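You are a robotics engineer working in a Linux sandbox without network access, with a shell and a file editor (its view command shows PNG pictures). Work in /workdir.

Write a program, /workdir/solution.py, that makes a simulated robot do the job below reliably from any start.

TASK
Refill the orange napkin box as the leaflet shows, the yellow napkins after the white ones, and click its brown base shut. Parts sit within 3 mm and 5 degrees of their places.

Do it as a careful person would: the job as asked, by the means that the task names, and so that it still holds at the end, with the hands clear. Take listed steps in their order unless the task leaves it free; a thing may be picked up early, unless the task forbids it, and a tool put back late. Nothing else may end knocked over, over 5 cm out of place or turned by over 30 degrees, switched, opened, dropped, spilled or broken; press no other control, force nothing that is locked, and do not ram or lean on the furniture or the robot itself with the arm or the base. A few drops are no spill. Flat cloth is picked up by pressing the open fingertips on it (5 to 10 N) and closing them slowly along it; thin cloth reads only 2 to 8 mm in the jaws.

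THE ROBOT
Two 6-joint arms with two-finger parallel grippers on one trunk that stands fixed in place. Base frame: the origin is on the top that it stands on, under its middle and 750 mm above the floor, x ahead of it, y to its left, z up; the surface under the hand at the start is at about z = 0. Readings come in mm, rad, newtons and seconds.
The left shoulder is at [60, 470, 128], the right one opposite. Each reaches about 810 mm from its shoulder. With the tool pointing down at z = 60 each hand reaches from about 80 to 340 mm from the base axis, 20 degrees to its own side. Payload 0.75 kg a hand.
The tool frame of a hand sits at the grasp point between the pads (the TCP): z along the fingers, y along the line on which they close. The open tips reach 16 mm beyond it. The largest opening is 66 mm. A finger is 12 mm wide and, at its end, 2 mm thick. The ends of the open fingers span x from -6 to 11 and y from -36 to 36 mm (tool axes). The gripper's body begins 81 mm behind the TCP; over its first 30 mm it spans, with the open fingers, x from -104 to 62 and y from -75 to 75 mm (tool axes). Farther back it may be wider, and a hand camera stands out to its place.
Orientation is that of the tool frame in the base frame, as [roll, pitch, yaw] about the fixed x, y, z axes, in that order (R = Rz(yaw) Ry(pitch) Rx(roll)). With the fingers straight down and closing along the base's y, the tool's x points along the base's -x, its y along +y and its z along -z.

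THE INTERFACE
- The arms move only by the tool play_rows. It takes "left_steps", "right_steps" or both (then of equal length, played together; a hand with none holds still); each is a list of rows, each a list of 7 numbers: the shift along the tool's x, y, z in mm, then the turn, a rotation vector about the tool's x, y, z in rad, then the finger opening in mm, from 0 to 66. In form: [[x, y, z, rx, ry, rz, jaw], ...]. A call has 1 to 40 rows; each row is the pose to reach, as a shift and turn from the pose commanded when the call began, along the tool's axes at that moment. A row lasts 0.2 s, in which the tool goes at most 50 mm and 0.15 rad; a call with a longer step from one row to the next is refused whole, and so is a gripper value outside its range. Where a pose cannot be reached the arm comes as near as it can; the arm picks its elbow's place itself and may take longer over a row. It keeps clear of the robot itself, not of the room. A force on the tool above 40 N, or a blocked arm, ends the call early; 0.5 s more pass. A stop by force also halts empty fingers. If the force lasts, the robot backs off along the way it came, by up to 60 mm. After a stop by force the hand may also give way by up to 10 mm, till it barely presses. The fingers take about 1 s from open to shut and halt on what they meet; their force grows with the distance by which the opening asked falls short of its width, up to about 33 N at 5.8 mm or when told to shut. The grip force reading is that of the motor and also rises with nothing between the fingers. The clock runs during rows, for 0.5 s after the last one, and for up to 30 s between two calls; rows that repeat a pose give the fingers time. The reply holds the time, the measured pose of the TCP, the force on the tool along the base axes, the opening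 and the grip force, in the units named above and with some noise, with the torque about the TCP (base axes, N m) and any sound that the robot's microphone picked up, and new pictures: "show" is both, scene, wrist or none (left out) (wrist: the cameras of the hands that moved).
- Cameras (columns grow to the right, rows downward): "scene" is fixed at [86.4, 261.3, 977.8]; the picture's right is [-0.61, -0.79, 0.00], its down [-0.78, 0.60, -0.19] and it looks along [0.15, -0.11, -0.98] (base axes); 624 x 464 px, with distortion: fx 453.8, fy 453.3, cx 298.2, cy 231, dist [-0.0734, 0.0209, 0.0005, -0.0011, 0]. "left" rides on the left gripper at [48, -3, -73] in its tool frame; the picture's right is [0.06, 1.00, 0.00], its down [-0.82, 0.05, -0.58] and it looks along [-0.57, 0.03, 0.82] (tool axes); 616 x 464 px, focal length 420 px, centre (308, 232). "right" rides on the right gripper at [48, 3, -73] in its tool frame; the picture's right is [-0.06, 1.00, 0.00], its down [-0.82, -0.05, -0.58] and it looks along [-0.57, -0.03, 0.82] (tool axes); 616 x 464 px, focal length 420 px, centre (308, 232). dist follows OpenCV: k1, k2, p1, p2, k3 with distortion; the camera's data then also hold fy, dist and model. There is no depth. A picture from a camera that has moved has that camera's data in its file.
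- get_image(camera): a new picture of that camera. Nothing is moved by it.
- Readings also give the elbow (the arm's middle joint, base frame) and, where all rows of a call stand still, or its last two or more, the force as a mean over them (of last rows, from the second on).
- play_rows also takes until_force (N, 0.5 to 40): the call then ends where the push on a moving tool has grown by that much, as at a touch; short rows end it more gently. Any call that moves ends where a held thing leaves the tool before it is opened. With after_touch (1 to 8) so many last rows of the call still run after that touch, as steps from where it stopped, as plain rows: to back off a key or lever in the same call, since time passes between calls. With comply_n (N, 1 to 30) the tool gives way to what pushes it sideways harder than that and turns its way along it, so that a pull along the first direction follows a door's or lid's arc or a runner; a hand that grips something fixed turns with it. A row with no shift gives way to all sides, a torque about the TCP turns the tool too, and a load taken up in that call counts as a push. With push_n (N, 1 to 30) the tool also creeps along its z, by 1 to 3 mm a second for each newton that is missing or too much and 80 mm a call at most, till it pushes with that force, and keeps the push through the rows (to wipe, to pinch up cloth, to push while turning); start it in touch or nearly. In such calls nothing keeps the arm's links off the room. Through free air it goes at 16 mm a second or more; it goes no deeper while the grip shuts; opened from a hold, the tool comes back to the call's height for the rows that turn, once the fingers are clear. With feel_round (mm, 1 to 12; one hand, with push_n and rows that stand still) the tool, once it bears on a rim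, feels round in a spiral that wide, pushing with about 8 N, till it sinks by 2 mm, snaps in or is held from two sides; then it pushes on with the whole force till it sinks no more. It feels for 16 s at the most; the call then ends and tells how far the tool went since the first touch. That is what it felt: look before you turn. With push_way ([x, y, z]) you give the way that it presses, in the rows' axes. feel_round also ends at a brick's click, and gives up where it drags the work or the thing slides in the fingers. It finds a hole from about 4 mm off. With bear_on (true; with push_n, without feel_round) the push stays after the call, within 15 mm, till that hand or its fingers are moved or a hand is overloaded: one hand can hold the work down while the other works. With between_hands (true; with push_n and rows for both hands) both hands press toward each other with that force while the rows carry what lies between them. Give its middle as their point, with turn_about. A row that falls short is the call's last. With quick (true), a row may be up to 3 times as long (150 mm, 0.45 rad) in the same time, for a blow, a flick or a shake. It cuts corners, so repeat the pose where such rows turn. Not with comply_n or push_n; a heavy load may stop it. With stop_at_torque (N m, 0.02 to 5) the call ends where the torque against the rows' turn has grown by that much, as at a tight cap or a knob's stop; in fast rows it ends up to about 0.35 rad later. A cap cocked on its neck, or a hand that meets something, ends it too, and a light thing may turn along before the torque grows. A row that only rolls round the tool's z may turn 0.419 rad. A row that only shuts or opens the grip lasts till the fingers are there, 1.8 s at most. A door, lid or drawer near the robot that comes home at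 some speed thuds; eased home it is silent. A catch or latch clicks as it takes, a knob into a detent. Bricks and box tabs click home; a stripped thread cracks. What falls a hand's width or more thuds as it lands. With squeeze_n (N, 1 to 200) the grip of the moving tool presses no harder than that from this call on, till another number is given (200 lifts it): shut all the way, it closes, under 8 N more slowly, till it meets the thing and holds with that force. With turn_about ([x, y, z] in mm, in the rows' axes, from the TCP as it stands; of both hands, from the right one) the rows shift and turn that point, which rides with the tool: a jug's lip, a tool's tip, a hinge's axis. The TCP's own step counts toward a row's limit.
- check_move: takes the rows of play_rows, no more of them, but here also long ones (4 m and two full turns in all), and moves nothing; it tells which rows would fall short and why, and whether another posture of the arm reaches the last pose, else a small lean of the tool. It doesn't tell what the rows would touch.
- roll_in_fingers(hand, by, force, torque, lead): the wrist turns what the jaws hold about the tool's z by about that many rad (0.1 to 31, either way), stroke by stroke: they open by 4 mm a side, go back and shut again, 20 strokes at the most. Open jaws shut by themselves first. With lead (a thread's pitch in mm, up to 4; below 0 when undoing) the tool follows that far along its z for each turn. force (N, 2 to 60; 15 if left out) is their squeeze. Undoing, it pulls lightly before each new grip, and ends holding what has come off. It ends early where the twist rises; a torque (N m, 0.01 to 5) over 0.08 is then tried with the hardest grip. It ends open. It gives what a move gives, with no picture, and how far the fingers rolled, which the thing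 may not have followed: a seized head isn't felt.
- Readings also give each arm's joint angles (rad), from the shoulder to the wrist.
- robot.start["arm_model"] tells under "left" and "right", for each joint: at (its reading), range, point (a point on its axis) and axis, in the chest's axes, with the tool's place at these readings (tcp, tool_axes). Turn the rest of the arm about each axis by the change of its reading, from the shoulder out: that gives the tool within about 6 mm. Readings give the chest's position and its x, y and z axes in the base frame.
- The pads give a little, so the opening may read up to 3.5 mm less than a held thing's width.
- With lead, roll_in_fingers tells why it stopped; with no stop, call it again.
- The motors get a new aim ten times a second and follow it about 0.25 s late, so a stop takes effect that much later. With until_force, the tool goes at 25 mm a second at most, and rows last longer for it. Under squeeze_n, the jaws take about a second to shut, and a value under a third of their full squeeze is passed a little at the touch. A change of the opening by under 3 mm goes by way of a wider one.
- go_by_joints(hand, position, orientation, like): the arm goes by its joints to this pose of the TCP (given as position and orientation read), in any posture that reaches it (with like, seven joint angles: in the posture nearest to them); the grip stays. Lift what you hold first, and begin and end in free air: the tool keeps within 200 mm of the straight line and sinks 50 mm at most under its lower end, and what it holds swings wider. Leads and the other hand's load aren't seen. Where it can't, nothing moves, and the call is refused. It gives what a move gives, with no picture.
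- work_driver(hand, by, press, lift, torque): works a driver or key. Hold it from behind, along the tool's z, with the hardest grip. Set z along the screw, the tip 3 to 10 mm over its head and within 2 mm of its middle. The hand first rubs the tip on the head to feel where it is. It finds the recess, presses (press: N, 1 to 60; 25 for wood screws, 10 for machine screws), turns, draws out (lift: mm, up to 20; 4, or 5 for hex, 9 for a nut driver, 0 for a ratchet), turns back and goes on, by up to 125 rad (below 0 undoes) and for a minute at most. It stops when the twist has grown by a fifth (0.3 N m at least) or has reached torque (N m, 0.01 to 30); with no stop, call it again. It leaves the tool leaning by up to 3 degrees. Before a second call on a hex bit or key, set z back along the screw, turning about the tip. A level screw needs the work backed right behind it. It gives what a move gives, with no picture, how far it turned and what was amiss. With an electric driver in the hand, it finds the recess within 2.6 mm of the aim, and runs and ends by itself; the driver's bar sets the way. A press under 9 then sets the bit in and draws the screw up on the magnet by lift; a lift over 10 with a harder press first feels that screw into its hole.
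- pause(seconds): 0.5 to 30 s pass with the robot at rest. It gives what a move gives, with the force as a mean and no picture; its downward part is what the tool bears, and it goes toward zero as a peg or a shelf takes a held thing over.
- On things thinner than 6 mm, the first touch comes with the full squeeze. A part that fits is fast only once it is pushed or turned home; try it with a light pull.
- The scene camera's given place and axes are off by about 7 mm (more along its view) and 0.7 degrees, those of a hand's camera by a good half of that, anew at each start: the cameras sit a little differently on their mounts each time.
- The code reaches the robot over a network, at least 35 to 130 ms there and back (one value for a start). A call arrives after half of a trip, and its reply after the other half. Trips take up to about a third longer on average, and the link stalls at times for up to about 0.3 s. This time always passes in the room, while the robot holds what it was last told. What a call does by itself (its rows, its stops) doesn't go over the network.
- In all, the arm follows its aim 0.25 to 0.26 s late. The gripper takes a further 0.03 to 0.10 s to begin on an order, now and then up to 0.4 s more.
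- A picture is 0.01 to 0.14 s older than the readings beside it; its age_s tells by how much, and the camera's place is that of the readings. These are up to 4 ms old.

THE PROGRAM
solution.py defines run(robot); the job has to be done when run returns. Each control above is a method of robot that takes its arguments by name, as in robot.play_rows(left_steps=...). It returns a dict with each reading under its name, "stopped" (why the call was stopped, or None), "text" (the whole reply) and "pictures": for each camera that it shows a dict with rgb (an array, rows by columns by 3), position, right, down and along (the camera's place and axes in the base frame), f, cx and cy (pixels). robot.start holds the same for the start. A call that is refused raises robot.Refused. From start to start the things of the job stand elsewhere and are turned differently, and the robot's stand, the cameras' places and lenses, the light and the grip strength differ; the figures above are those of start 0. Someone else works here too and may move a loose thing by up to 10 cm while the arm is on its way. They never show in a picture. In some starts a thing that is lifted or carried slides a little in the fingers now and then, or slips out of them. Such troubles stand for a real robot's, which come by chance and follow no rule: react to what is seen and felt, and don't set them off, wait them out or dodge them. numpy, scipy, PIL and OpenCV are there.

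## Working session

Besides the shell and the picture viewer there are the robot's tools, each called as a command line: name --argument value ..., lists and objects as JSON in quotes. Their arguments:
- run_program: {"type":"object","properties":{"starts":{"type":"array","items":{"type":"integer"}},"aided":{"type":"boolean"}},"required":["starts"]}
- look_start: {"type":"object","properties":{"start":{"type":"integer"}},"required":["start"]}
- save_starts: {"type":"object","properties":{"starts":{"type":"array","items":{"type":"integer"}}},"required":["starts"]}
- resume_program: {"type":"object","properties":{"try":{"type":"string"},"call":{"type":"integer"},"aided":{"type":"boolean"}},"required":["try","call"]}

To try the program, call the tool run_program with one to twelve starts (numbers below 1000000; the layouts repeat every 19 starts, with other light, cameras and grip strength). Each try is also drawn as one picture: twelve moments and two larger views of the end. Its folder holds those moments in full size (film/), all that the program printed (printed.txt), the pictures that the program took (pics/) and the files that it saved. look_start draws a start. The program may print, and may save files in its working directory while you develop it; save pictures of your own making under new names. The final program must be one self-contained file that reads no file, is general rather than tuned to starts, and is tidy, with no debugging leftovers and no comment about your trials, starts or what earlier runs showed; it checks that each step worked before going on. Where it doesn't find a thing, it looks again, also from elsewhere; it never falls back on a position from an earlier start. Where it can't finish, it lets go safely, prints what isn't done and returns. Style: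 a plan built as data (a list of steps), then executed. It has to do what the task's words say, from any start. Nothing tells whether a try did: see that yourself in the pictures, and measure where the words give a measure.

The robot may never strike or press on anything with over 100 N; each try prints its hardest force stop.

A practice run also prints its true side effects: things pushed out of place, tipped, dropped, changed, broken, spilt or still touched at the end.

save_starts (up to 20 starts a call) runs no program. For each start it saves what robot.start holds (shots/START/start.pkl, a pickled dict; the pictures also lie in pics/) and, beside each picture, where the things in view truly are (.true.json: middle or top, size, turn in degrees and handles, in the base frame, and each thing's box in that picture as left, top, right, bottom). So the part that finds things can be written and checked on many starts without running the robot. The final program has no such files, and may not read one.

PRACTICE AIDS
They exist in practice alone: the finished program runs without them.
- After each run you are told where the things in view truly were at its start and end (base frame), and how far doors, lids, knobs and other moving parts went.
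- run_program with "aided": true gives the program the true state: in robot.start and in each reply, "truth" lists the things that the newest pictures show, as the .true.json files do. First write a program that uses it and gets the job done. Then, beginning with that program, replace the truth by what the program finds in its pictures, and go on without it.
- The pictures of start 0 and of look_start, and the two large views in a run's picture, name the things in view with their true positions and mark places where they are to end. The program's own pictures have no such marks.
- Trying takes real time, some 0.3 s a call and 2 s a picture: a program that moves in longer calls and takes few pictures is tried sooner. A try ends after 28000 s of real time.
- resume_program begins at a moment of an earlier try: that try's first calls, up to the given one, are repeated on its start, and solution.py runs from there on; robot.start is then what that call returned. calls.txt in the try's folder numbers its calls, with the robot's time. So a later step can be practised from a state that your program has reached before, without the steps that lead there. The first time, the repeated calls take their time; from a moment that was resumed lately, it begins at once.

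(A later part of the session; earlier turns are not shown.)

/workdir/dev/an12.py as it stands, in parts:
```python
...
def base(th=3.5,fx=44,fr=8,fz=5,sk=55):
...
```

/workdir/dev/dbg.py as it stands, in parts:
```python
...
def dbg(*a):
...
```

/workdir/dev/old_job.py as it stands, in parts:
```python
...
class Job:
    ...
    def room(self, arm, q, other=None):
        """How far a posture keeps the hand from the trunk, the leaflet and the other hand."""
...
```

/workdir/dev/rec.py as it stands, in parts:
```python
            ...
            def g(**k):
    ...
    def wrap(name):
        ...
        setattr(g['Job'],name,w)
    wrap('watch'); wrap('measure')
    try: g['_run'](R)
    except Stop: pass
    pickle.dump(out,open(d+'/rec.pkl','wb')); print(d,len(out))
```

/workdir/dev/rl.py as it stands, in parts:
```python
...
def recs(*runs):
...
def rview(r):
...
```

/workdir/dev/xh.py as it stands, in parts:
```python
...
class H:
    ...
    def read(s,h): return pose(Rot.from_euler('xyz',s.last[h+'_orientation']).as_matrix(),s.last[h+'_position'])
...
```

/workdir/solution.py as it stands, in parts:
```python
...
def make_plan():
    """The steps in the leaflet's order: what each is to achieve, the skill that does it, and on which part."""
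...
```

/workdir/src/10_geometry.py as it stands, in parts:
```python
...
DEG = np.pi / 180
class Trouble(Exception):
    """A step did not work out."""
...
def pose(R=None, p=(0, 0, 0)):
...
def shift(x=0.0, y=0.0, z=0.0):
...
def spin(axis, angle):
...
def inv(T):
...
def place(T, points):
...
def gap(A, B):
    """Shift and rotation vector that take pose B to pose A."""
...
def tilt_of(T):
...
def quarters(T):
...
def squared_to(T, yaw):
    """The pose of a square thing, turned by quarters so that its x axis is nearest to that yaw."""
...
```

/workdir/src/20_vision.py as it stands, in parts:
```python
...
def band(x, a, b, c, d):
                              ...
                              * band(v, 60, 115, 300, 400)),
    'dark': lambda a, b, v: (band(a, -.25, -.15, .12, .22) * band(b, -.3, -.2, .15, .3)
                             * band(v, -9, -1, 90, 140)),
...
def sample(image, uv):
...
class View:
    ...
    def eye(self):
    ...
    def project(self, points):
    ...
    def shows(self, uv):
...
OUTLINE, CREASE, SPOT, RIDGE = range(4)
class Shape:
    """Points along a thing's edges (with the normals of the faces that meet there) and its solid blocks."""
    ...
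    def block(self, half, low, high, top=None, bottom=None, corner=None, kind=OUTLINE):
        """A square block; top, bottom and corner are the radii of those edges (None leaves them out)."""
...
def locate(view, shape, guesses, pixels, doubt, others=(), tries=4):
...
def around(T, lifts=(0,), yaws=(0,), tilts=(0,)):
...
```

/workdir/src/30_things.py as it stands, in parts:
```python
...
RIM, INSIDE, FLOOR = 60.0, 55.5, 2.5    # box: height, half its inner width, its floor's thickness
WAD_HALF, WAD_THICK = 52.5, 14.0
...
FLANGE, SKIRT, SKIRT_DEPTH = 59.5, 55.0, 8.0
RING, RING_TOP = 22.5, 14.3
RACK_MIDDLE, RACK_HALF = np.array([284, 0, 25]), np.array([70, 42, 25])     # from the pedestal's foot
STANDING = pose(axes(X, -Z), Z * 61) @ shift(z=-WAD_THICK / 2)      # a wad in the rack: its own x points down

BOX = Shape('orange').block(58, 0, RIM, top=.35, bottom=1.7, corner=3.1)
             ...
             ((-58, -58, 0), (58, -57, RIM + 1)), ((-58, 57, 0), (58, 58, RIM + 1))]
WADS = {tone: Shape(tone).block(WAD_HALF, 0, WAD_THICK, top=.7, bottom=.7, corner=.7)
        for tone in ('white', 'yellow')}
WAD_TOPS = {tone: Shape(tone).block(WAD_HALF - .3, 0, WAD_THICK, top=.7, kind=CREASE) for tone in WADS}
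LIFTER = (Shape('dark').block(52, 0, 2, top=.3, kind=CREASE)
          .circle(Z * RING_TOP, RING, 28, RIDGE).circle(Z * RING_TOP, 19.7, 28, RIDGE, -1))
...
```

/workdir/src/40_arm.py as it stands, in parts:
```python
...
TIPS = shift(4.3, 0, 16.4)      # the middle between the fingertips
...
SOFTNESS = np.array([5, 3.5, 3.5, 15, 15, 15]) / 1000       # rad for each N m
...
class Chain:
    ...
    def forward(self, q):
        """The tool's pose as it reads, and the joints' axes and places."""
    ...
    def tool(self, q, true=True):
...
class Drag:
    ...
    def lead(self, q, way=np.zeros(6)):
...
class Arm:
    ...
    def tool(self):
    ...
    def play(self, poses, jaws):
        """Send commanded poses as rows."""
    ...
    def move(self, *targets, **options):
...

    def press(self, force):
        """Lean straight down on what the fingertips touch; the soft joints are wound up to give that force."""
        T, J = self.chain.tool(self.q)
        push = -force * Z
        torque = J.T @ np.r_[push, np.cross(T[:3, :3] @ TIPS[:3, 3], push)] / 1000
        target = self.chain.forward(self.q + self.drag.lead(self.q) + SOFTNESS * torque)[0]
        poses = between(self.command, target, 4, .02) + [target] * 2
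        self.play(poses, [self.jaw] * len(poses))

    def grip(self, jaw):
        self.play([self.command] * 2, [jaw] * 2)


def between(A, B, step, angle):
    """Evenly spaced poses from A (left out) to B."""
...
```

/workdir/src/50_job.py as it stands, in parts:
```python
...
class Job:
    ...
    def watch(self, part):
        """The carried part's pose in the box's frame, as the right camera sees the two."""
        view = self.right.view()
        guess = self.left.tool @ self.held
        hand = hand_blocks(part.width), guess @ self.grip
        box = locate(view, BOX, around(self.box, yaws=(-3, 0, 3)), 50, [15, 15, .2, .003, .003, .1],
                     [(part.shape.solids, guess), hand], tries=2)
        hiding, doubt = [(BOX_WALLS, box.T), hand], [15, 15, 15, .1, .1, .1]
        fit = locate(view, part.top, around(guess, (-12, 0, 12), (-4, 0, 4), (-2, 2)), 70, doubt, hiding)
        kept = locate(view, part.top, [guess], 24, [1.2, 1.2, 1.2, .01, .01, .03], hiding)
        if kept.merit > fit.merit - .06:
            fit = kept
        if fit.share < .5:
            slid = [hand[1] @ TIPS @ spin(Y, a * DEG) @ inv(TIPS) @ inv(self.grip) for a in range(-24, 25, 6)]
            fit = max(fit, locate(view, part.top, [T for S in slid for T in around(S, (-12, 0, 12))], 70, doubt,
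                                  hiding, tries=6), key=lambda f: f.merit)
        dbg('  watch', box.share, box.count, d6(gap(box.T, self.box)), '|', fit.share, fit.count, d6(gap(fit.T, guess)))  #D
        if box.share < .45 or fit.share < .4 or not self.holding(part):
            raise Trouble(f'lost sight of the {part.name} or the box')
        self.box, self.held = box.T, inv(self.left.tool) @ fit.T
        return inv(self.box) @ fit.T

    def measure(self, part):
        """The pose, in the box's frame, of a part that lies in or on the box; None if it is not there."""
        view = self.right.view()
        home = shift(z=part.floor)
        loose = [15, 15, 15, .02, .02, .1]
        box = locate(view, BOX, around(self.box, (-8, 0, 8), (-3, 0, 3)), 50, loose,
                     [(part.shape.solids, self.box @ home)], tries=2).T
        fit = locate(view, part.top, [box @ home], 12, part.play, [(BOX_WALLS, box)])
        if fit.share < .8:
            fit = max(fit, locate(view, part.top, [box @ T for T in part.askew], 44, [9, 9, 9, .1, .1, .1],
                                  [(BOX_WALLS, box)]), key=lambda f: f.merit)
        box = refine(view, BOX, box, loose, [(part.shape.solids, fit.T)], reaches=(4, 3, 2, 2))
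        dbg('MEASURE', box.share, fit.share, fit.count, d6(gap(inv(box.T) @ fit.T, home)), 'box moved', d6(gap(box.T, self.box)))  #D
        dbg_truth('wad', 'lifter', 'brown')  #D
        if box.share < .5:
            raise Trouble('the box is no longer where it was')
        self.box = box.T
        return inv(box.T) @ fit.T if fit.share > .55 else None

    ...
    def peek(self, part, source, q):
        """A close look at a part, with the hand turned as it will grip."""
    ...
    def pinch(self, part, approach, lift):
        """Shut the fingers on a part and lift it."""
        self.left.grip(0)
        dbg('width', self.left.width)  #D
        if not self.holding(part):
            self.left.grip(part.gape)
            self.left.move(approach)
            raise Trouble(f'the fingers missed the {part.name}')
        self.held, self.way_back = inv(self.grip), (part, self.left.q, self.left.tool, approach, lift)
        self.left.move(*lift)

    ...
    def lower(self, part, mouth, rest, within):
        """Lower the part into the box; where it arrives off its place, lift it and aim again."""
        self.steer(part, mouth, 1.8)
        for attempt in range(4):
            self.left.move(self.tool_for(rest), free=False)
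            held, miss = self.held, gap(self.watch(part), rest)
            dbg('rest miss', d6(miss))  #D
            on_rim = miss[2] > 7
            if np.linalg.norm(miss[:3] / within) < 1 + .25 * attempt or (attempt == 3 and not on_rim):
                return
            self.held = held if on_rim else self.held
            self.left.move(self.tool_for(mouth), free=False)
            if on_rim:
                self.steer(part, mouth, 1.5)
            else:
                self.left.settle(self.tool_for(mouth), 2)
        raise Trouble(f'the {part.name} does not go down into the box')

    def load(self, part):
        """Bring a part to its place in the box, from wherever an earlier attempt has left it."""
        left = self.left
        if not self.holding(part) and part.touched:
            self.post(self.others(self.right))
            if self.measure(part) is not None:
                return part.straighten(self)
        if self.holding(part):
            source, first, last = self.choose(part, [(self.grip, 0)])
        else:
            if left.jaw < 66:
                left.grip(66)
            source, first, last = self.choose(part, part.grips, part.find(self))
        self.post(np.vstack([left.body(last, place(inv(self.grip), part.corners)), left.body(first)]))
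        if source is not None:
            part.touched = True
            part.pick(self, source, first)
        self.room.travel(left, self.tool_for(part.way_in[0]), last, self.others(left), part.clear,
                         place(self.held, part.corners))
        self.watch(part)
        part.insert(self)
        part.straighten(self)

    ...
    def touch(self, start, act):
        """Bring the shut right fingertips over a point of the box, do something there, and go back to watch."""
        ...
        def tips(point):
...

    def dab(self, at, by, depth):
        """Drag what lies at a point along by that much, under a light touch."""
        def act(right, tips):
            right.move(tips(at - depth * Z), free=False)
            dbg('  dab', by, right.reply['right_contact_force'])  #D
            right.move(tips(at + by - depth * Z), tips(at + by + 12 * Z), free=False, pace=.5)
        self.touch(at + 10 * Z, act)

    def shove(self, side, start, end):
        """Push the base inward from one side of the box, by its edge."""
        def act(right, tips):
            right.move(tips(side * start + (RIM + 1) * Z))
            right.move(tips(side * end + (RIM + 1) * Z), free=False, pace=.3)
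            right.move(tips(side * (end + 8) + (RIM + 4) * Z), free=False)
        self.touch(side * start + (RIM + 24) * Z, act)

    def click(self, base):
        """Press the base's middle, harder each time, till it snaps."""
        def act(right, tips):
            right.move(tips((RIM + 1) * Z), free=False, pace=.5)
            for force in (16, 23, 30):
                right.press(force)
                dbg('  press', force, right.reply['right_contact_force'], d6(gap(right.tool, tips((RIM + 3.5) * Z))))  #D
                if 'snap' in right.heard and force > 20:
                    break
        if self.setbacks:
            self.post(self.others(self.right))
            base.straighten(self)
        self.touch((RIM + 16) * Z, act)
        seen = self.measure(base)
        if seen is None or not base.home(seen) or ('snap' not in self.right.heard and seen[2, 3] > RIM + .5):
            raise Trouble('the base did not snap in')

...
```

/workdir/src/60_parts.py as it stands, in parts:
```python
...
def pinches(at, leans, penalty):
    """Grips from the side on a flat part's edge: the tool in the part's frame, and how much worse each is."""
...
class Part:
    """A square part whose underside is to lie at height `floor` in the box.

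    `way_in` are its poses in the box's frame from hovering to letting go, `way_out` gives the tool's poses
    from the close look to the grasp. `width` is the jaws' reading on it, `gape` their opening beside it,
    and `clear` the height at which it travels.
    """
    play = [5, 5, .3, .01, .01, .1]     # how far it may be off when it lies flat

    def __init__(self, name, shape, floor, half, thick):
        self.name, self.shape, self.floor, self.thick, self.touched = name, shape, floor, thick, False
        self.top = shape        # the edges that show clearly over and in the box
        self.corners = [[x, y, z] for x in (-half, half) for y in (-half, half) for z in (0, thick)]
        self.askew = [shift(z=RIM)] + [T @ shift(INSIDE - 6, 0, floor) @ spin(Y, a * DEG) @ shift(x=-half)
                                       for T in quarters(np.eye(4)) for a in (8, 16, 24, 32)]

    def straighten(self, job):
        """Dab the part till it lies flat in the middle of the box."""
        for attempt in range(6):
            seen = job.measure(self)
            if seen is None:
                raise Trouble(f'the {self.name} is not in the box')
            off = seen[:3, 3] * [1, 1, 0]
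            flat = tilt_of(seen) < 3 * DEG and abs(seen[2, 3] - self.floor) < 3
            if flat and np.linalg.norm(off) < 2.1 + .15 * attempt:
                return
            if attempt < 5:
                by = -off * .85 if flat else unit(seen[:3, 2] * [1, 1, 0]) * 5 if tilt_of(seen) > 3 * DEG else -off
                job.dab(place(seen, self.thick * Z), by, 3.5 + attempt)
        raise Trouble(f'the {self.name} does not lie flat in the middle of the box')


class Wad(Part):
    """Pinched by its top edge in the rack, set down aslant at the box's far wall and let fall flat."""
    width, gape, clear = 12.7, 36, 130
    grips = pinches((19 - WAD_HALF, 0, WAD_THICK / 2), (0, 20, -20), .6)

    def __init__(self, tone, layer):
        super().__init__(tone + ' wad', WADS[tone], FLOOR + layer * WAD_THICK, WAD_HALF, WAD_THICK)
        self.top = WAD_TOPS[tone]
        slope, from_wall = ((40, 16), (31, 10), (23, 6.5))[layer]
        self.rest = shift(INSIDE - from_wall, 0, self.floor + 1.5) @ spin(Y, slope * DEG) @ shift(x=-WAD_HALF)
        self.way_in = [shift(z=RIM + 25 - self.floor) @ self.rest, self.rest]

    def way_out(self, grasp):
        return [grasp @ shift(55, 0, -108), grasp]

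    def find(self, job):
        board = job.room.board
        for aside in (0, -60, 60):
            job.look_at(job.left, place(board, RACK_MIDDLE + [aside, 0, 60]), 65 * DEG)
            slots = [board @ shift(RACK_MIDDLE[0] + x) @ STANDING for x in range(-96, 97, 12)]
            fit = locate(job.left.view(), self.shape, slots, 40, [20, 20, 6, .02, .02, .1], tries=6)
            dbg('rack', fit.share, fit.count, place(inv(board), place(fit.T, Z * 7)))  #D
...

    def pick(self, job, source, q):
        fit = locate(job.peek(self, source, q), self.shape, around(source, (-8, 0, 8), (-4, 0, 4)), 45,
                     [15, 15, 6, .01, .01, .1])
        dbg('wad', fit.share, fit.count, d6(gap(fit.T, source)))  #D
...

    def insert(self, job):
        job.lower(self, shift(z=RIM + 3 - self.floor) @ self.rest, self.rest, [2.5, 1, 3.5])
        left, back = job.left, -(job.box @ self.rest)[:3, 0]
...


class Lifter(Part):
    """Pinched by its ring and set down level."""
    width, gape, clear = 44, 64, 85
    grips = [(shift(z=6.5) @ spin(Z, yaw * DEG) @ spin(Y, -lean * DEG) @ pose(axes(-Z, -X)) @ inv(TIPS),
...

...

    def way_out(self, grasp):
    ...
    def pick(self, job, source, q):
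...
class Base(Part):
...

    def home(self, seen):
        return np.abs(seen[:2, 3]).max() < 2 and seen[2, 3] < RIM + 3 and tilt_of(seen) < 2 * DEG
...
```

View /workdir/v/a.png

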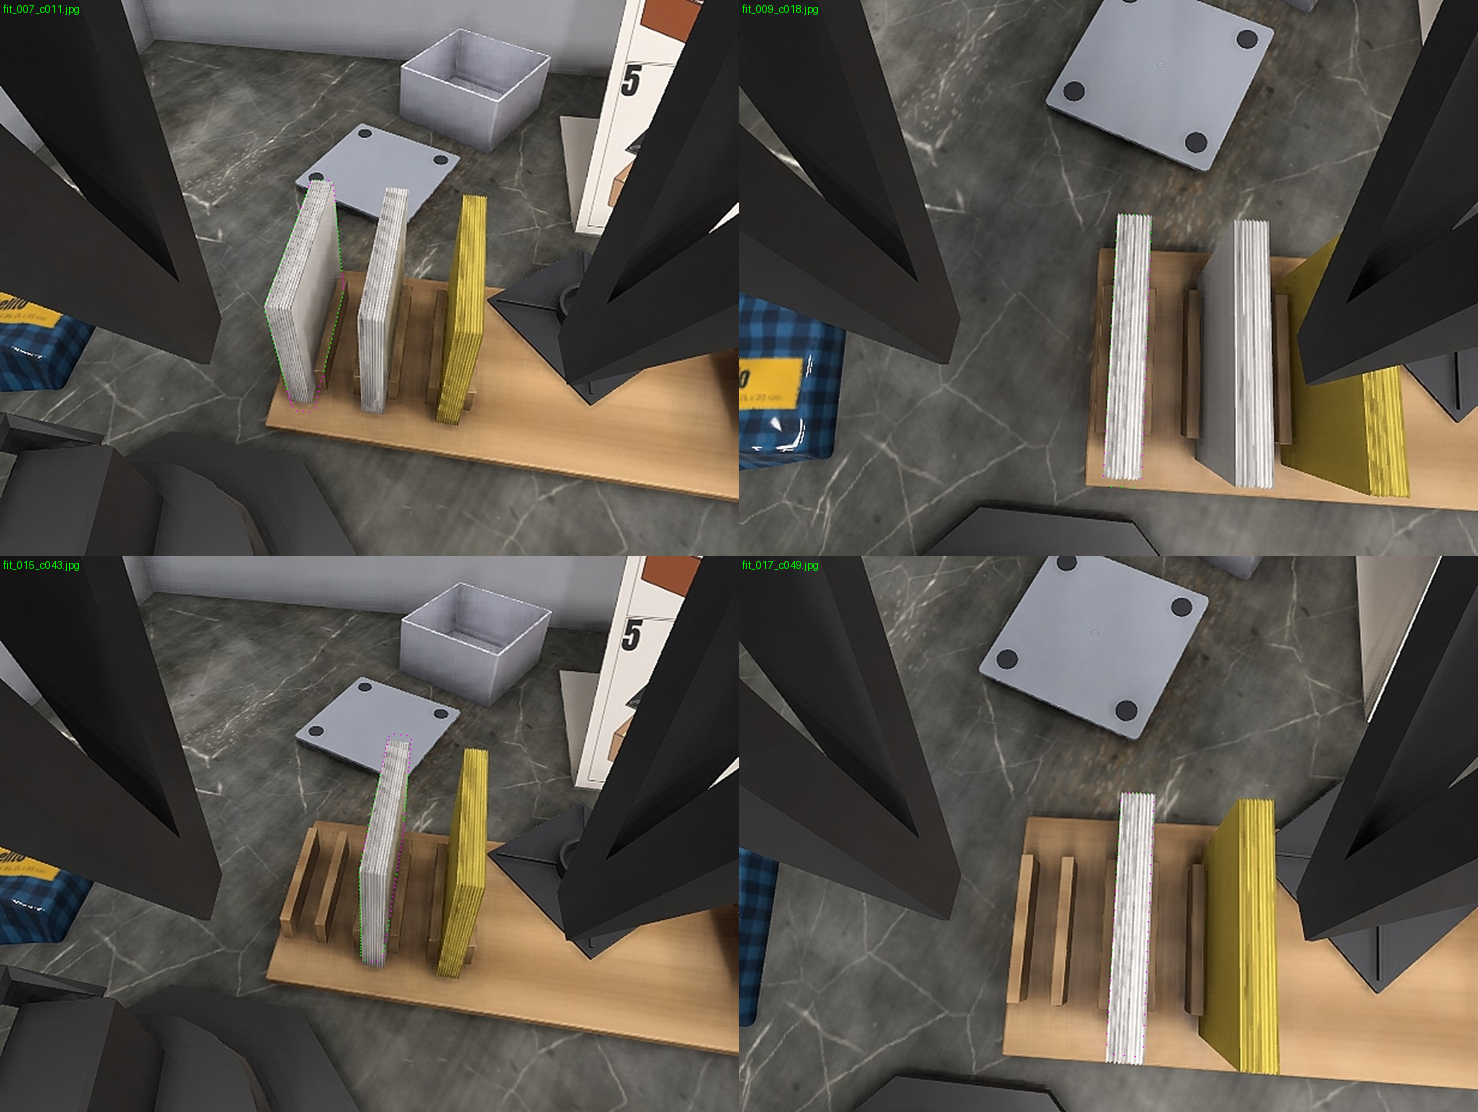

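```bash
cd /workdir && python3 - <<'EOF'
p='dev/rec.py'; s=open(p).read()
s=s.replace("    wrap('watch'); wrap('measure')\n","""    wrap('watch'); wrap('measure')
    v0=g['Arm'].view
    def view(arm):
        v=v0(arm); f=sys._getframe(1)
        if f.f_code.co_name=='peek': f=f.f_back
        n,L=f.f_code.co_name,f.f_locals
        if n in('find','pick','sight'):
            job=L['self'] if n=='sight' else L['job']; r=log[R.i-1][2]
            out.append(dict(kind=n,call=R.i,part=L['shape'].tone if n=='sight' else L['self'].name,floor=getattr(L['self'],'floor',0),pic=r['pictures'][arm.hand],truth=r.get('truth'),cam=v.pose.copy(),grey=arm.grey,mask=arm.mask,board=job.room.board,source=L.get('source',L.get('T')),box=job.box))
        return v
    g['Arm'].view=view
""")
open(p,'w').write(s)
EOF
time python3 dev/rec.py 014; df -h /workdir | tail -1; du -sh runs
cat > /tmp/a.py <<'EOF'
exec(open('/workdir/dev/rl.py').read())
np.set_printoptions(precision=2)
for r in recs('014'):
    if r['kind']=='pick' and 'white' in r['part'] and r['floor']<5:
        v=rview(r)
        P=np.array([[-WAD_HALF,y,z] for y in range(-30,31,3) for z in (4,7,10)]); 
        fit=locate(v,WADS['white'],around(r['source'],(-8,0,8),(-4,0,4)),45,[15,15,6,.01,.01,.1])
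        uv=v.project(place(fit.T,P)); B=r['board']; uw=v.project(place(B,[[x,y,8] for x in range(240,330,5) for y in (-50,50)]))
        f=lambda uv:[np.percentile(sample(m,uv),[10,50,90]) for m in (v.a,v.b)]+[np.percentile(sample(v.bright,uv),[10,90]).round()]
        print(r['run'],*f(uv),'wood',*[np.percentile(sample(m,uw),[50]) for m in (v.a,v.b)])
EOF
python3 /tmp/a.py
```

```text
The box is refilled and its base is shut.
/workdir/runs/014_start10 48
lay the yellow wad in the box: the yellow wad does not lie flat in the middle of the box
lay the yellow wad in the box: the yellow wad does not lie flat in the middle of the box
lay the yellow wad in the box: the yellow wad does not lie flat in the middle of the box
Not done: lay the yellow wad in the box; lay the lifter plate on the wads; set the brown base on the box; click the base shut; move the hands clear
/workdir/runs/014_start3 49
lay the second white wad in the box: the white wad is no longer where it was
lay the second white wad in the box: the white wad does not lie flat in the middle of the box
lay the second white wad in the box: the white wad does not lie flat in the middle of the box
Not done: lay the second white wad in the box; lay the yellow wad in the box; lay the lifter plate on the wads; set the brown base on the box; click the base shut; move the hands clear
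/workdir/runs/014_start4 31
lay the yellow wad in the box: replayed
lay the yellow wad in the box: the left arm finds no way: replayed
lay the yellow wad in the box: the right arm finds no way: replayed
could not clear the hands: the right arm finds no way: replayed
Not done: lay the yellow wad in the box; lay the lifter plate on the wads; set the brown base on the box; click the base shut; move the hands clear
/workdir/runs/014_start5 21
lay the yellow wad in the box: replayed
lay the yellow wad in the box: the left arm finds no way: replayed
lay the yellow wad in the box: the right arm finds no way: replayed
could not clear the hands: the right arm finds no way: replayed
Not done: lay the yellow wad in the box; lay the lifter plate on the wads; set the brown base on the box; click the base shut; move the hands clear
/workdir/runs/014_start6 21
lay the yellow wad in the box: replayed
lay the yellow wad in the box: the yellow wad does not lie flat in the middle of the box
lay the yellow wad in the box: the yellow wad does not lie flat in the middle of the box
Not done: lay the yellow wad in the box; lay the lifter plate on the wads; set the brown base on the box; click the base shut; move the hands clear
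/workdir/runs/014_start7 47
lay the yellow wad in the box: the yellow wad does not lie flat in the middle of the box
lay the yellow wad in the box: the yellow wad does not lie flat in the middle of the box
lay the yellow wad in the box: the yellow wad does not lie flat in the middle of the box
Not done: lay the yellow wad in the box; lay the lifter plate on the wads; set the brown base on the box; click the base shut; move the hands clear
/workdir/runs/014_start8 49
lay the yellow wad in the box: replayed
lay the yellow wad in the box: the left arm finds no way: replayed
lay the yellow wad in the box: the right arm finds no way: replayed
could not clear the hands: the right arm finds no way: replayed
Not done: lay the yellow wad in the box; lay the lifter plate on the wads; set the brown base on the box; click the base shut; move the hands clear
/workdir/runs/014_start9 21
/dev/vda        252G  2.9G   79G   4% /
1.5G	runs
014_start10 [0.02 0.02 0.03] [0.   0.01 0.01] [175. 233.] wood [0.2] [0.28]
014_start3 [-0.01 -0.    0.  ] [-0.03 -0.03 -0.02] [146. 208.] wood [0.21] [0.27]
014_start4 [0.   0.01 0.01] [-0.03 -0.03 -0.03] [183. 227.] wood [0.03] [0.01]
014_start5 [0.01 0.02 0.03] [-0.03 -0.02 -0.02] [119. 154.] wood [0.03] [0.01]
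014_start6 [0.01 0.02 0.02] [-0.03 -0.03 -0.02] [142. 180.] wood [0.2] [0.24]
014_start7 [0.01 0.01 0.02] [-0.03 -0.02 -0.02] [109. 145.] wood [0.21] [0.26]
014_start8 [-0.01 -0.01 -0.  ] [-0.04 -0.03 -0.03] [178. 217.] wood [0.19] [0.22]
014_start9 [0.01 0.01 0.02] [-0.04 -0.04 -0.03] [160. 196.] wood [0.22] [0.27]
real	1m55.019s
user	1m49.888s
sys	0m9.051s
```

```bash
cd /workdir && python3 - <<'EOF'
p='src/20_vision.py'; s=open(p).read()
s=s.replace("""    'dark': lambda""","""    'pale': lambda a, b, v: (band(a, -.13, -.08, .08, .14) * band(b, -.2, -.13, .08, .16)
                             * band(v, 45, 85, 300, 400)),
    'dark': lambda""")
open(p,'w').write(s)
EOF
cat > /tmp/a.py <<'EOF'
exec(open('/workdir/dev/rl.py').read())
RACK=[(RACK_MIDDLE-RACK_HALF,RACK_MIDDLE+RACK_HALF*[1,1,.5])]
def mk(t):
    s=Shape(t).block(WAD_HALF,0,WAD_THICK,top=.7,bottom=.7,corner=.7)
    return s
for r in recs('014'):
    if r['kind'] in('pick','find') and 'wad' in r['part']:
        v=rview(r); sh=mk('pale' if 'white' in r['part'] else 'yellow'); board=r['board']
        if r['kind']=='pick':
            fit=locate(v,sh,around(r['source'],(-8,0,8),(-4,0,4)),45,[15,15,6,.01,.01,.1],[(RACK,board)])
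            print('| pick',round(fit.share,2),int(fit.count),place(inv(board),place(fit.T,Z*7)),gap(fit.T,r['source'])[5].round(2))
        else:
            slots = [board @ shift(RACK_MIDDLE[0] + x) @ STANDING for x in range(-96, 97, 12)]
            fit = locate(v, sh, slots, 40, [20, 20, 6, .02, .02, .1],[(RACK,board)], tries=6)
            print(r['run'],r['part'][:5],round(fit.share,2),int(fit.count),place(inv(board),place(fit.T,Z*7)),end=' ')
EOF
python3 /tmp/a.py | sed -e 's/\[ */[/g' -e 's/  */ /g'
```

```text
014_start10 white 0.71 58 [283.6 -6.1 62.3] | pick 0.89 97 [286. -0.5 60.5] -0.0
014_start10 white 0.57 48 [329.5 -1.4 71.4] | pick 0.83 68 [334.1 0.8 59.4] -0.01
014_start10 yello 0.93 75 [234.4 -6.9 58.3] | pick 0.98 82 [237.4 -1.3 58.4] -0.0
014_start3 white 0.77 63 [330.6 -6.3 56.1] | pick 0.69 49 [332. -8.6 52.5] -0.01
014_start3 white 0.56 45 [281.3 -6.9 55.7] | pick 0.73 73 [284.6 -2.3 57.1] -0.01
014_start3 yello 0.93 76 [234. -4.9 58.7] | pick 0.95 82 [235. -5.2 57.5] -0.0
014_start4 white 0.57 46 [285.9 -6.7 58.6] | pick 0.96 55 [328.4 -2. 59.8] -0.0
014_start4 white 0.55 45 [285.3 -5.5 59.4] | pick 0.81 46 [281.1 0.1 62.2] -0.0
014_start5 white 0.83 67 [329.6 3. 59.9] | pick 1.0 58 [324.6 -2.8 59.4] -0.0
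014_start5 white 0.68 55 [281.5 3.6 60.8] | pick 1.0 57 [277.4 -1.1 60.5] 0.0
014_start5 yello 0.99 80 [233.7 2.9 59.4] | pick 1.0 82 [231. 0.6 58.8] -0.01
014_start6 white 0.76 84 [327.9 -4. 60.7] | pick 0.66 65 [328.9 -5.5 55.8] -0.01
014_start6 white 0.79 64 [279.2 -5.5 56.7] | pick 0.71 71 [281.6 -3.1 58.4] -0.0
014_start6 yello 0.91 74 [230.6 -3.8 57.2] | pick 0.92 101 [233.1 -2.8 56.3] -0.0
014_start7 white 1.0 81 [333.2 -2.3 56.3] | pick 0.99 109 [334.6 -1.5 56.5] -0.0
014_start7 white 0.75 61 [283. -0.8 55.4] | pick 0.96 79 [285.7 -1.9 56.3] -0.01
014_start7 yello 0.93 76 [237.2 -0.2 59.2] | pick 1.0 83 [236.8 -1.3 57.1] -0.01
014_start8 white 0.65 53 [283.8 -1.7 62.2] | pick 0.86 50 [282.9 1.6 62. ] 0.0
014_start8 white 0.61 50 [331.7 -0.8 62.2] | pick 0.9 99 [331.1 1.1 59.3] -0.0
014_start8 yello 0.94 77 [235.1 -2. 57.5] | pick 0.95 79 [236.1 0.6 59.4] -0.0
014_start9 white 0.77 84 [284. -4.9 60.8] | pick 0.77 77 [282.5 -4.4 59.3] -0.0
014_start9 white 0.6 49 [331.7 -4.5 61.9] | pick 0.54 43 [331.3 -8.3 59.4] -0.01
014_start9 yello 0.9 74 [235.7 -5.5 58.4] | pick 0.99 97 [235.2 -4.6 57.8] -0.0
```

```bash
cd /workdir && python3 - <<'EOF'
p='src/30_things.py'; s=open(p).read()
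s=s.replace("""RACK_MIDDLE, RACK_HALF = np.array([284, 0, 25]), np.array([70, 42, 25])     # from the pedestal's foot
""","""RACK_MIDDLE, RACK_HALF = np.array([284, 0, 25]), np.array([70, 42, 25])     # from the pedestal's foot
RACK = [(RACK_MIDDLE - RACK_HALF, RACK_MIDDLE + RACK_HALF * [1, 1, .5])]
""")
a=s.index("WADS = {"); b=s.index("LIFTER = (")
s=s[:a]+s[b:]
open(p,'w').write(s)

p='src/40_arm.py'; s=open(p).read()
a=s.index("    def press(self, force):"); b=s.index("    def grip(self")
s=s[:a]+'''    def wind_up(self):
        """How far the soft joints are wound up for each newton with which the fingertips lean straight down."""
        T, J = self.chain.tool(self.q)
        return SOFTNESS * (J.T @ np.r_[-Z, np.cross(T[:3, :3] @ TIPS[:3, 3], -Z)]) / 1000

    def press(self, force):
        target = self.chain.forward(self.q + self.drag.lead(self.q) + force * self.wind_up())[0]
        poses = between(self.command, target, 4, .02) + [target] * 2
        self.play(poses, [self.jaw] * len(poses))

'''+s[b:]
open(p,'w').write(s)

p='src/50_job.py'; s=open(p).read()
a=s.index("    def dab(self"); b=s.index("    def click(self")
s=s[:a]+'''    def dab(self, at, by, depth):
        """Drag what lies at a point along by that much, under a light touch."""
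        def act(right, tips):
            give = right.chain.tool(right.q)[1][:3] @ right.wind_up()
            lean = shift(*give * depth / -give[2])
            right.move(tips(at), lean @ tips(at), free=False)
            dbg('  dab', by, lean[:3, 3], right.reply['right_contact_force'])  #D
            right.move(lean @ tips(at + by), tips(at + by), tips(at + by + 12 * Z), free=False, pace=.6)
        self.touch(at + 10 * Z, act)

    def shove(self, side, start, end, height):
        """Push inward from one side of the box, between two distances from its middle."""
        def act(right, tips):
            right.move(tips(side * start + height * Z))
            right.move(tips(side * end + height * Z), free=False, pace=.3)
            right.move(tips(side * (end + 8) + (height + 3) * Z), free=False)
        self.touch(side * start + (height + 23) * Z, act)

'''+s[b:]
s=s.replace("""            held, miss = self.held, gap(self.watch(part), rest)
""","""            held, seen = self.held, self.watch(part)
            miss = gap(seen, rest)
""").replace("""(attempt == 3 and not on_rim):
                return
""","""(attempt == 3 and not on_rim):
                return seen
""")
s=s.replace("""            part.touched = True
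            part.pick(""","""            part.pick(""")
s=s.replace("""        self.held, self.way_back = inv(self.grip), (part""","""        part.touched = True
        self.held, self.way_back = inv(self.grip), (part""")
s=s.replace("return inv(box.T) @ fit.T if fit.share > .55 else None","""seen = squared_to(inv(box.T) @ fit.T, 0)
        return seen if fit.share > .55 and seen[2, 3] > part.floor - WAD_THICK / 2 else None""")
s=s.replace("not base.home(seen)","not base.home(seen, 0)")
open(p,'w').write(s)

p='src/60_parts.py'; s=open(p).read()
a=s.index("    def __init__(self, name, shape, floor"); b=s.index("    def way_out(self, grasp):\n        return [grasp @ shift(55, 0, -108)")
s=s[:a]+'''    def __init__(self, name, shape, floor, half, thick):
        self.name, self.shape, self.floor, self.half, self.thick = name, shape, floor, half, thick
        self.touched = False
        self.corners = [[x, y, z] for x in (-half, half) for y in (-half, half) for z in (0, thick)]
        self.askew = [shift(z=RIM)] + [T @ shift(INSIDE - 6, 0, floor) @ spin(Y, a * DEG) @ shift(x=-half)
                                       for T in quarters(np.eye(4)) for a in (8, 16, 24, 32)]

    def flat(self, seen):
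        return tilt_of(seen) < 3 * DEG and abs(seen[2, 3] - self.floor) < 3

    def home(self, seen, attempt):
        return self.flat(seen) and np.linalg.norm(seen[:2, 3]) < 2.1 + .15 * attempt

    def nudge(self, job, seen, side, attempt):
        """Dab the part toward the middle, or shove it off the rim on that side."""
        edge, (reach, height) = place(seen, side * self.half), self.knob
        if self.flat(seen):
            job.dab(place(seen, self.thick * Z), seen[:3, 3] * [-1, -1, 0], 3.5 + .5 * attempt)
        elif edge[2] < RIM - 4:
            job.dab(place(seen, side * 12 + self.thick * Z), -2 * side, 4 + attempt)
        else:
            face = place(seen, side * reach + height * Z)
            job.shove(side, side @ face + 14, side @ (face - edge) + INSIDE + 1 - attempt, max(face[2], RIM + 4))

    def straighten(self, job):
        """Nudge the part till it lies flat in the middle of the box."""
        for attempt in range(6):
            seen = job.measure(self)
            if seen is None:
                raise Trouble(f'the {self.name} is not in the box')
            if self.home(seen, attempt):
                return
            if attempt < 5:
                self.nudge(job, seen, max((X, -X, Y, -Y), key=lambda side: side @ place(seen, -40 * Z)), attempt)
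        raise Trouble(f'the {self.name} does not lie flat in the middle of the box')


class Wad(Part):
    """Pinched by its top edge in the rack, stood aslant at the box's far wall and let down on the lower finger."""
    width, gape, clear, knob = 12.7, 36, 130, (WAD_HALF, 5)
    grips = pinches((19 - WAD_HALF, 0, WAD_THICK / 2), (0, 20, -20), .6)

    def __init__(self, tone, layer):
        # In the box only the top face is lit; in the rack the whole outline shows.
        top = Shape(tone).block(WAD_HALF - .3, 0, WAD_THICK, top=.7, kind=CREASE)
        super().__init__(tone + ' wad', top, FLOOR + layer * WAD_THICK, WAD_HALF, WAD_THICK)
        self.outline = Shape('pale' if tone == 'white' else tone).block(WAD_HALF, 0, WAD_THICK, .7, .7, .7)
        slope, from_wall = ((40, 16), (31, 10), (23, 6))[layer]
        self.rest, self.last = shift(z=1.5) @ self.leaning(50, max(from_wall, 13)), self.leaning(slope, from_wall)
        self.way_in = [shift(z=RIM + 25 - self.floor) @ self.rest, self.rest]

    def leaning(self, slope, from_wall):
        return shift(INSIDE - from_wall, 0, self.floor) @ spin(Y, slope * DEG) @ shift(x=-WAD_HALF)

'''+s[b:]
s=s.replace("""fit = locate(job.left.view(), self.shape, slots, 40, [20, 20, 6, .02, .02, .1], tries=6)""","""fit = locate(job.left.view(), self.outline, slots, 40, [20, 20, 6, .02, .02, .1], [(RACK, board)], 6)""")
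s=s.replace("""locate(job.peek(self, source, q), self.shape, around(source, (-8, 0, 8), (-4, 0, 4)), 45,
                     [15, 15, 6, .01, .01, .1])""","""locate(job.peek(self, source, q), self.outline, around(source, (-8, 0, 8), (-4, 0, 4)), 45,
                     [15, 15, 6, .01, .01, .1], [(RACK, job.room.board)])""")
a=s.index("        job.lower(self, shift(z=RIM + 3 - self.floor)"); b=s.index("class Lifter")
s=s[:a]+'''        seen = job.lower(self, shift(z=RIM + 3 - self.floor) @ self.rest, self.rest, [2.5, 1, 3.5])
        # The finger stays steeper than the wad, so drawing it out does not drag the wad onto the rim.
        left, back, edge = job.left, -(job.box @ self.rest)[:3, 0], -WAD_HALF * X
        down = place(self.last, edge) - place(seen, edge) + seen[:3, 2] * (40 - self.width) / 2
        T = shift(*job.box[:3, :3] @ (down * [1, 0, 1])) @ left.tool
        left.grip(40)
        left.move(T, pace=.4, free=False)
        left.move(shift(*back * 32) @ T, pace=.5, free=False)
        left.move(shift(*back * 75) @ T)


'''+s[b:]
s=s.replace("width, gape, clear = 44, 64, 85","width, gape, clear, knob = 44, 64, 85, (RING, 8)")
a=s.index("    def home(self, seen):"); 
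s=s[:a]+'''    def home(self, seen, attempt):
        return np.abs(seen[:2, 3]).max() < 2 and seen[2, 3] < RIM + 3 and tilt_of(seen) < 2 * DEG

    def nudge(self, job, seen, side, attempt):
        """Shove the base from the side where it overhangs, so that its skirt drops into the box."""
        job.shove(side, FLANGE + 14 + max(0, side @ seen[:3, 3]), FLANGE + 5.5 - attempt, RIM + 1)
'''
s=s.replace("""    and `clear` the height at which it travels.""","""    `clear` the height at which it travels, and `knob` where it can be shoved: how far out and how high.""")
open(p,'w').write(s)
p='src/50_job.py'; s=open(p).read()
s=s.replace("part.top","part.shape")
open(p,'w').write(s)
EOF
grep -n "WADS\|WAD_TOPS" src/*.py dev/plan19.py; python3 dev/plan19.py 2>&1 | tail -22 | cut -c1-170
```

```text
 0 305  -72 g1 0.4/ 0.2  0  89> 38  74 |g0 0.4/ 0.2  0  88> -33  56 |g0 0.3/ 0.1 -30  48> -18  63 |g5 0.4/ 0.2 -90  64>-133  32
 1 273  -48 g1 0.5/ 0.3  0  93> 35  53 |g1 0.5/ 0.2  0  92> 35  53 |g0 0.2/ 0.1 -20  75> -23  69 |g0 0.4/ 0.2  78  73> 92  53
 2 208  -71 g1 0.5/ 0.2  0  93> 39  85 |g1 0.4/ 0.1  0  91> 39  85 |g0 0.2/ 0.1  18  75> 24  79 |g2 1.2/ 5.1 114  50> 79  66
 3 221 -128 g1 0.4/ 0.4  0  88> -16  42 |g1 0.4/ 0.2  0  87> -16  42 |g0 0.2/ 0.1 -30  50> -7  59 |g2 0.5/ 3.7 120  46> 73  73
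 4 264  -95 g5 0.4/ 0.2  6 105> 39  51 |g0 0.4/ 0.2  0  87>  6  37 |g0 0.2/ 0.1 -25  68>  2  54 |g1 0.5/ 1.8 102  55> 152  23
 5 261  -56 g1 0.5/ 0.2  0  94> 39  90 |g1 0.5/ 0.2  0  93> 39  89 |g0 0.2/ 0.1 -27  63> -10  51 |g1 0.9/ 0.2  88  66>-127  32
 6 270  -95 g0 0.4/ 0.2  0  88> -19  41 |g0 0.4/ 0.2  0  87> -19  41 |g0 0.2/ 0.1 -30  52> -8  56 |g1 1.9/ 0.3  87  66>-131  27
 7 260 -104 g1 0.5/ 0.2  0  92> 30  51 |g0 0.4/ 0.2  0  87> 29  51 |g0 0.2/ 0.1  26  65> 15  63 |g0 0.4/ 0.2  90  63> 97  44
 8 227 -100 g0 0.4/ 0.2  0  87> 25  43 |g0 0.4/ 0.2  0  87> 25  44 |g0 0.2/ 0.1  30  52> 12  57 |g0 0.5/ 0.3  98  57> 110  36
 9 211  -47 g3 0.5/ 0.2  0  72> 44  80 |g3 0.5/ 0.2  -8  72> 44  80 |g0 0.3/ 0.2  12  81> 24  94 |g5 0.4/ 0.2 -91  64> 109  48
10 236  -81 g1 0.5/ 0.2  0  92> 36  60 |g1 0.4/ 0.2  0  90> 36  60 |g0 0.2/ 0.1 -28  61> -21  68 |g0 0.4/ 0.5  93  60> 85  59
11 175 -116 g5 0.4/ 0.2  7 105> 39  51 |g1 0.4/ 0.2  0  90>  7  37 |g2 0.2/ 0.1  20  73> 14  60 |g1 0.5/ 1.7 105  54> 151  23
12 229 -112 g1 0.4/ 0.2  0  90> 36  68 |g1 0.4/ 0.1  0  88> 36  68 |g0 0.2/ 0.1 -18  76> -19  70 |g2 0.6/ 0.3 115  49> 99  41
13 259 -107 g1 0.5/ 0.2  0  92> 37  76 |g1 0.4/ 0.2  0  89> 37  76 |g0 0.5/ 0.1 -25  68> -17  67 |g2 3.2/ 0.7 137  40> 90  48
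14 339  -72 g0 0.4/ 0.2  0  89> -34  61 |g0 0.4/ 0.1  0  88> -34  61 |g0 0.2/ 0.1 -24  72> -18  69 |g5 0.5/ 0.2 -87  66>-122  34
15 254  -29 g1 0.4/ 0.2  0  89> 35  48 |g1 0.4/ 0.2  0  88> 35  48 |g0 0.2/ 0.1 -30  54> -24  68 |g0 0.3/ 0.3  79  72> 98  50
16 334  -40 g1 0.4/ 0.2  0  89> 25  42 |g1 0.4/ 0.2  0  89> 25  42 |g0 0.3/ 0.1  30  48> 11  54 |g0 0.3/ 0.3  77  73> 113  36
17 224 -131 g1 0.4/ 0.2  0  90> 27  51 |g0 0.4/ 0.2  0  87> 27  50 |g0 0.2/ 0.1  30  54> 13  64 |g0 0.4/ 0.3  89  63> 100  40
18 268  -55 g1 0.4/ 0.2  0  89> 39  76 |g1 0.4/ 0.1  0  88> 39  76 |g0 0.3/ 0.1  27  63> 24  73 |g5 0.4/ 0.2 -90  65>-149  31
```

```bash
cd /workdir && python3 dev/build.py && sed -i 's/self.lying/self.top/' dev/*.py; python3 -c "
exec(open('solution.py').read()); make_plan(); print('ok')"
```

```text
ok
```

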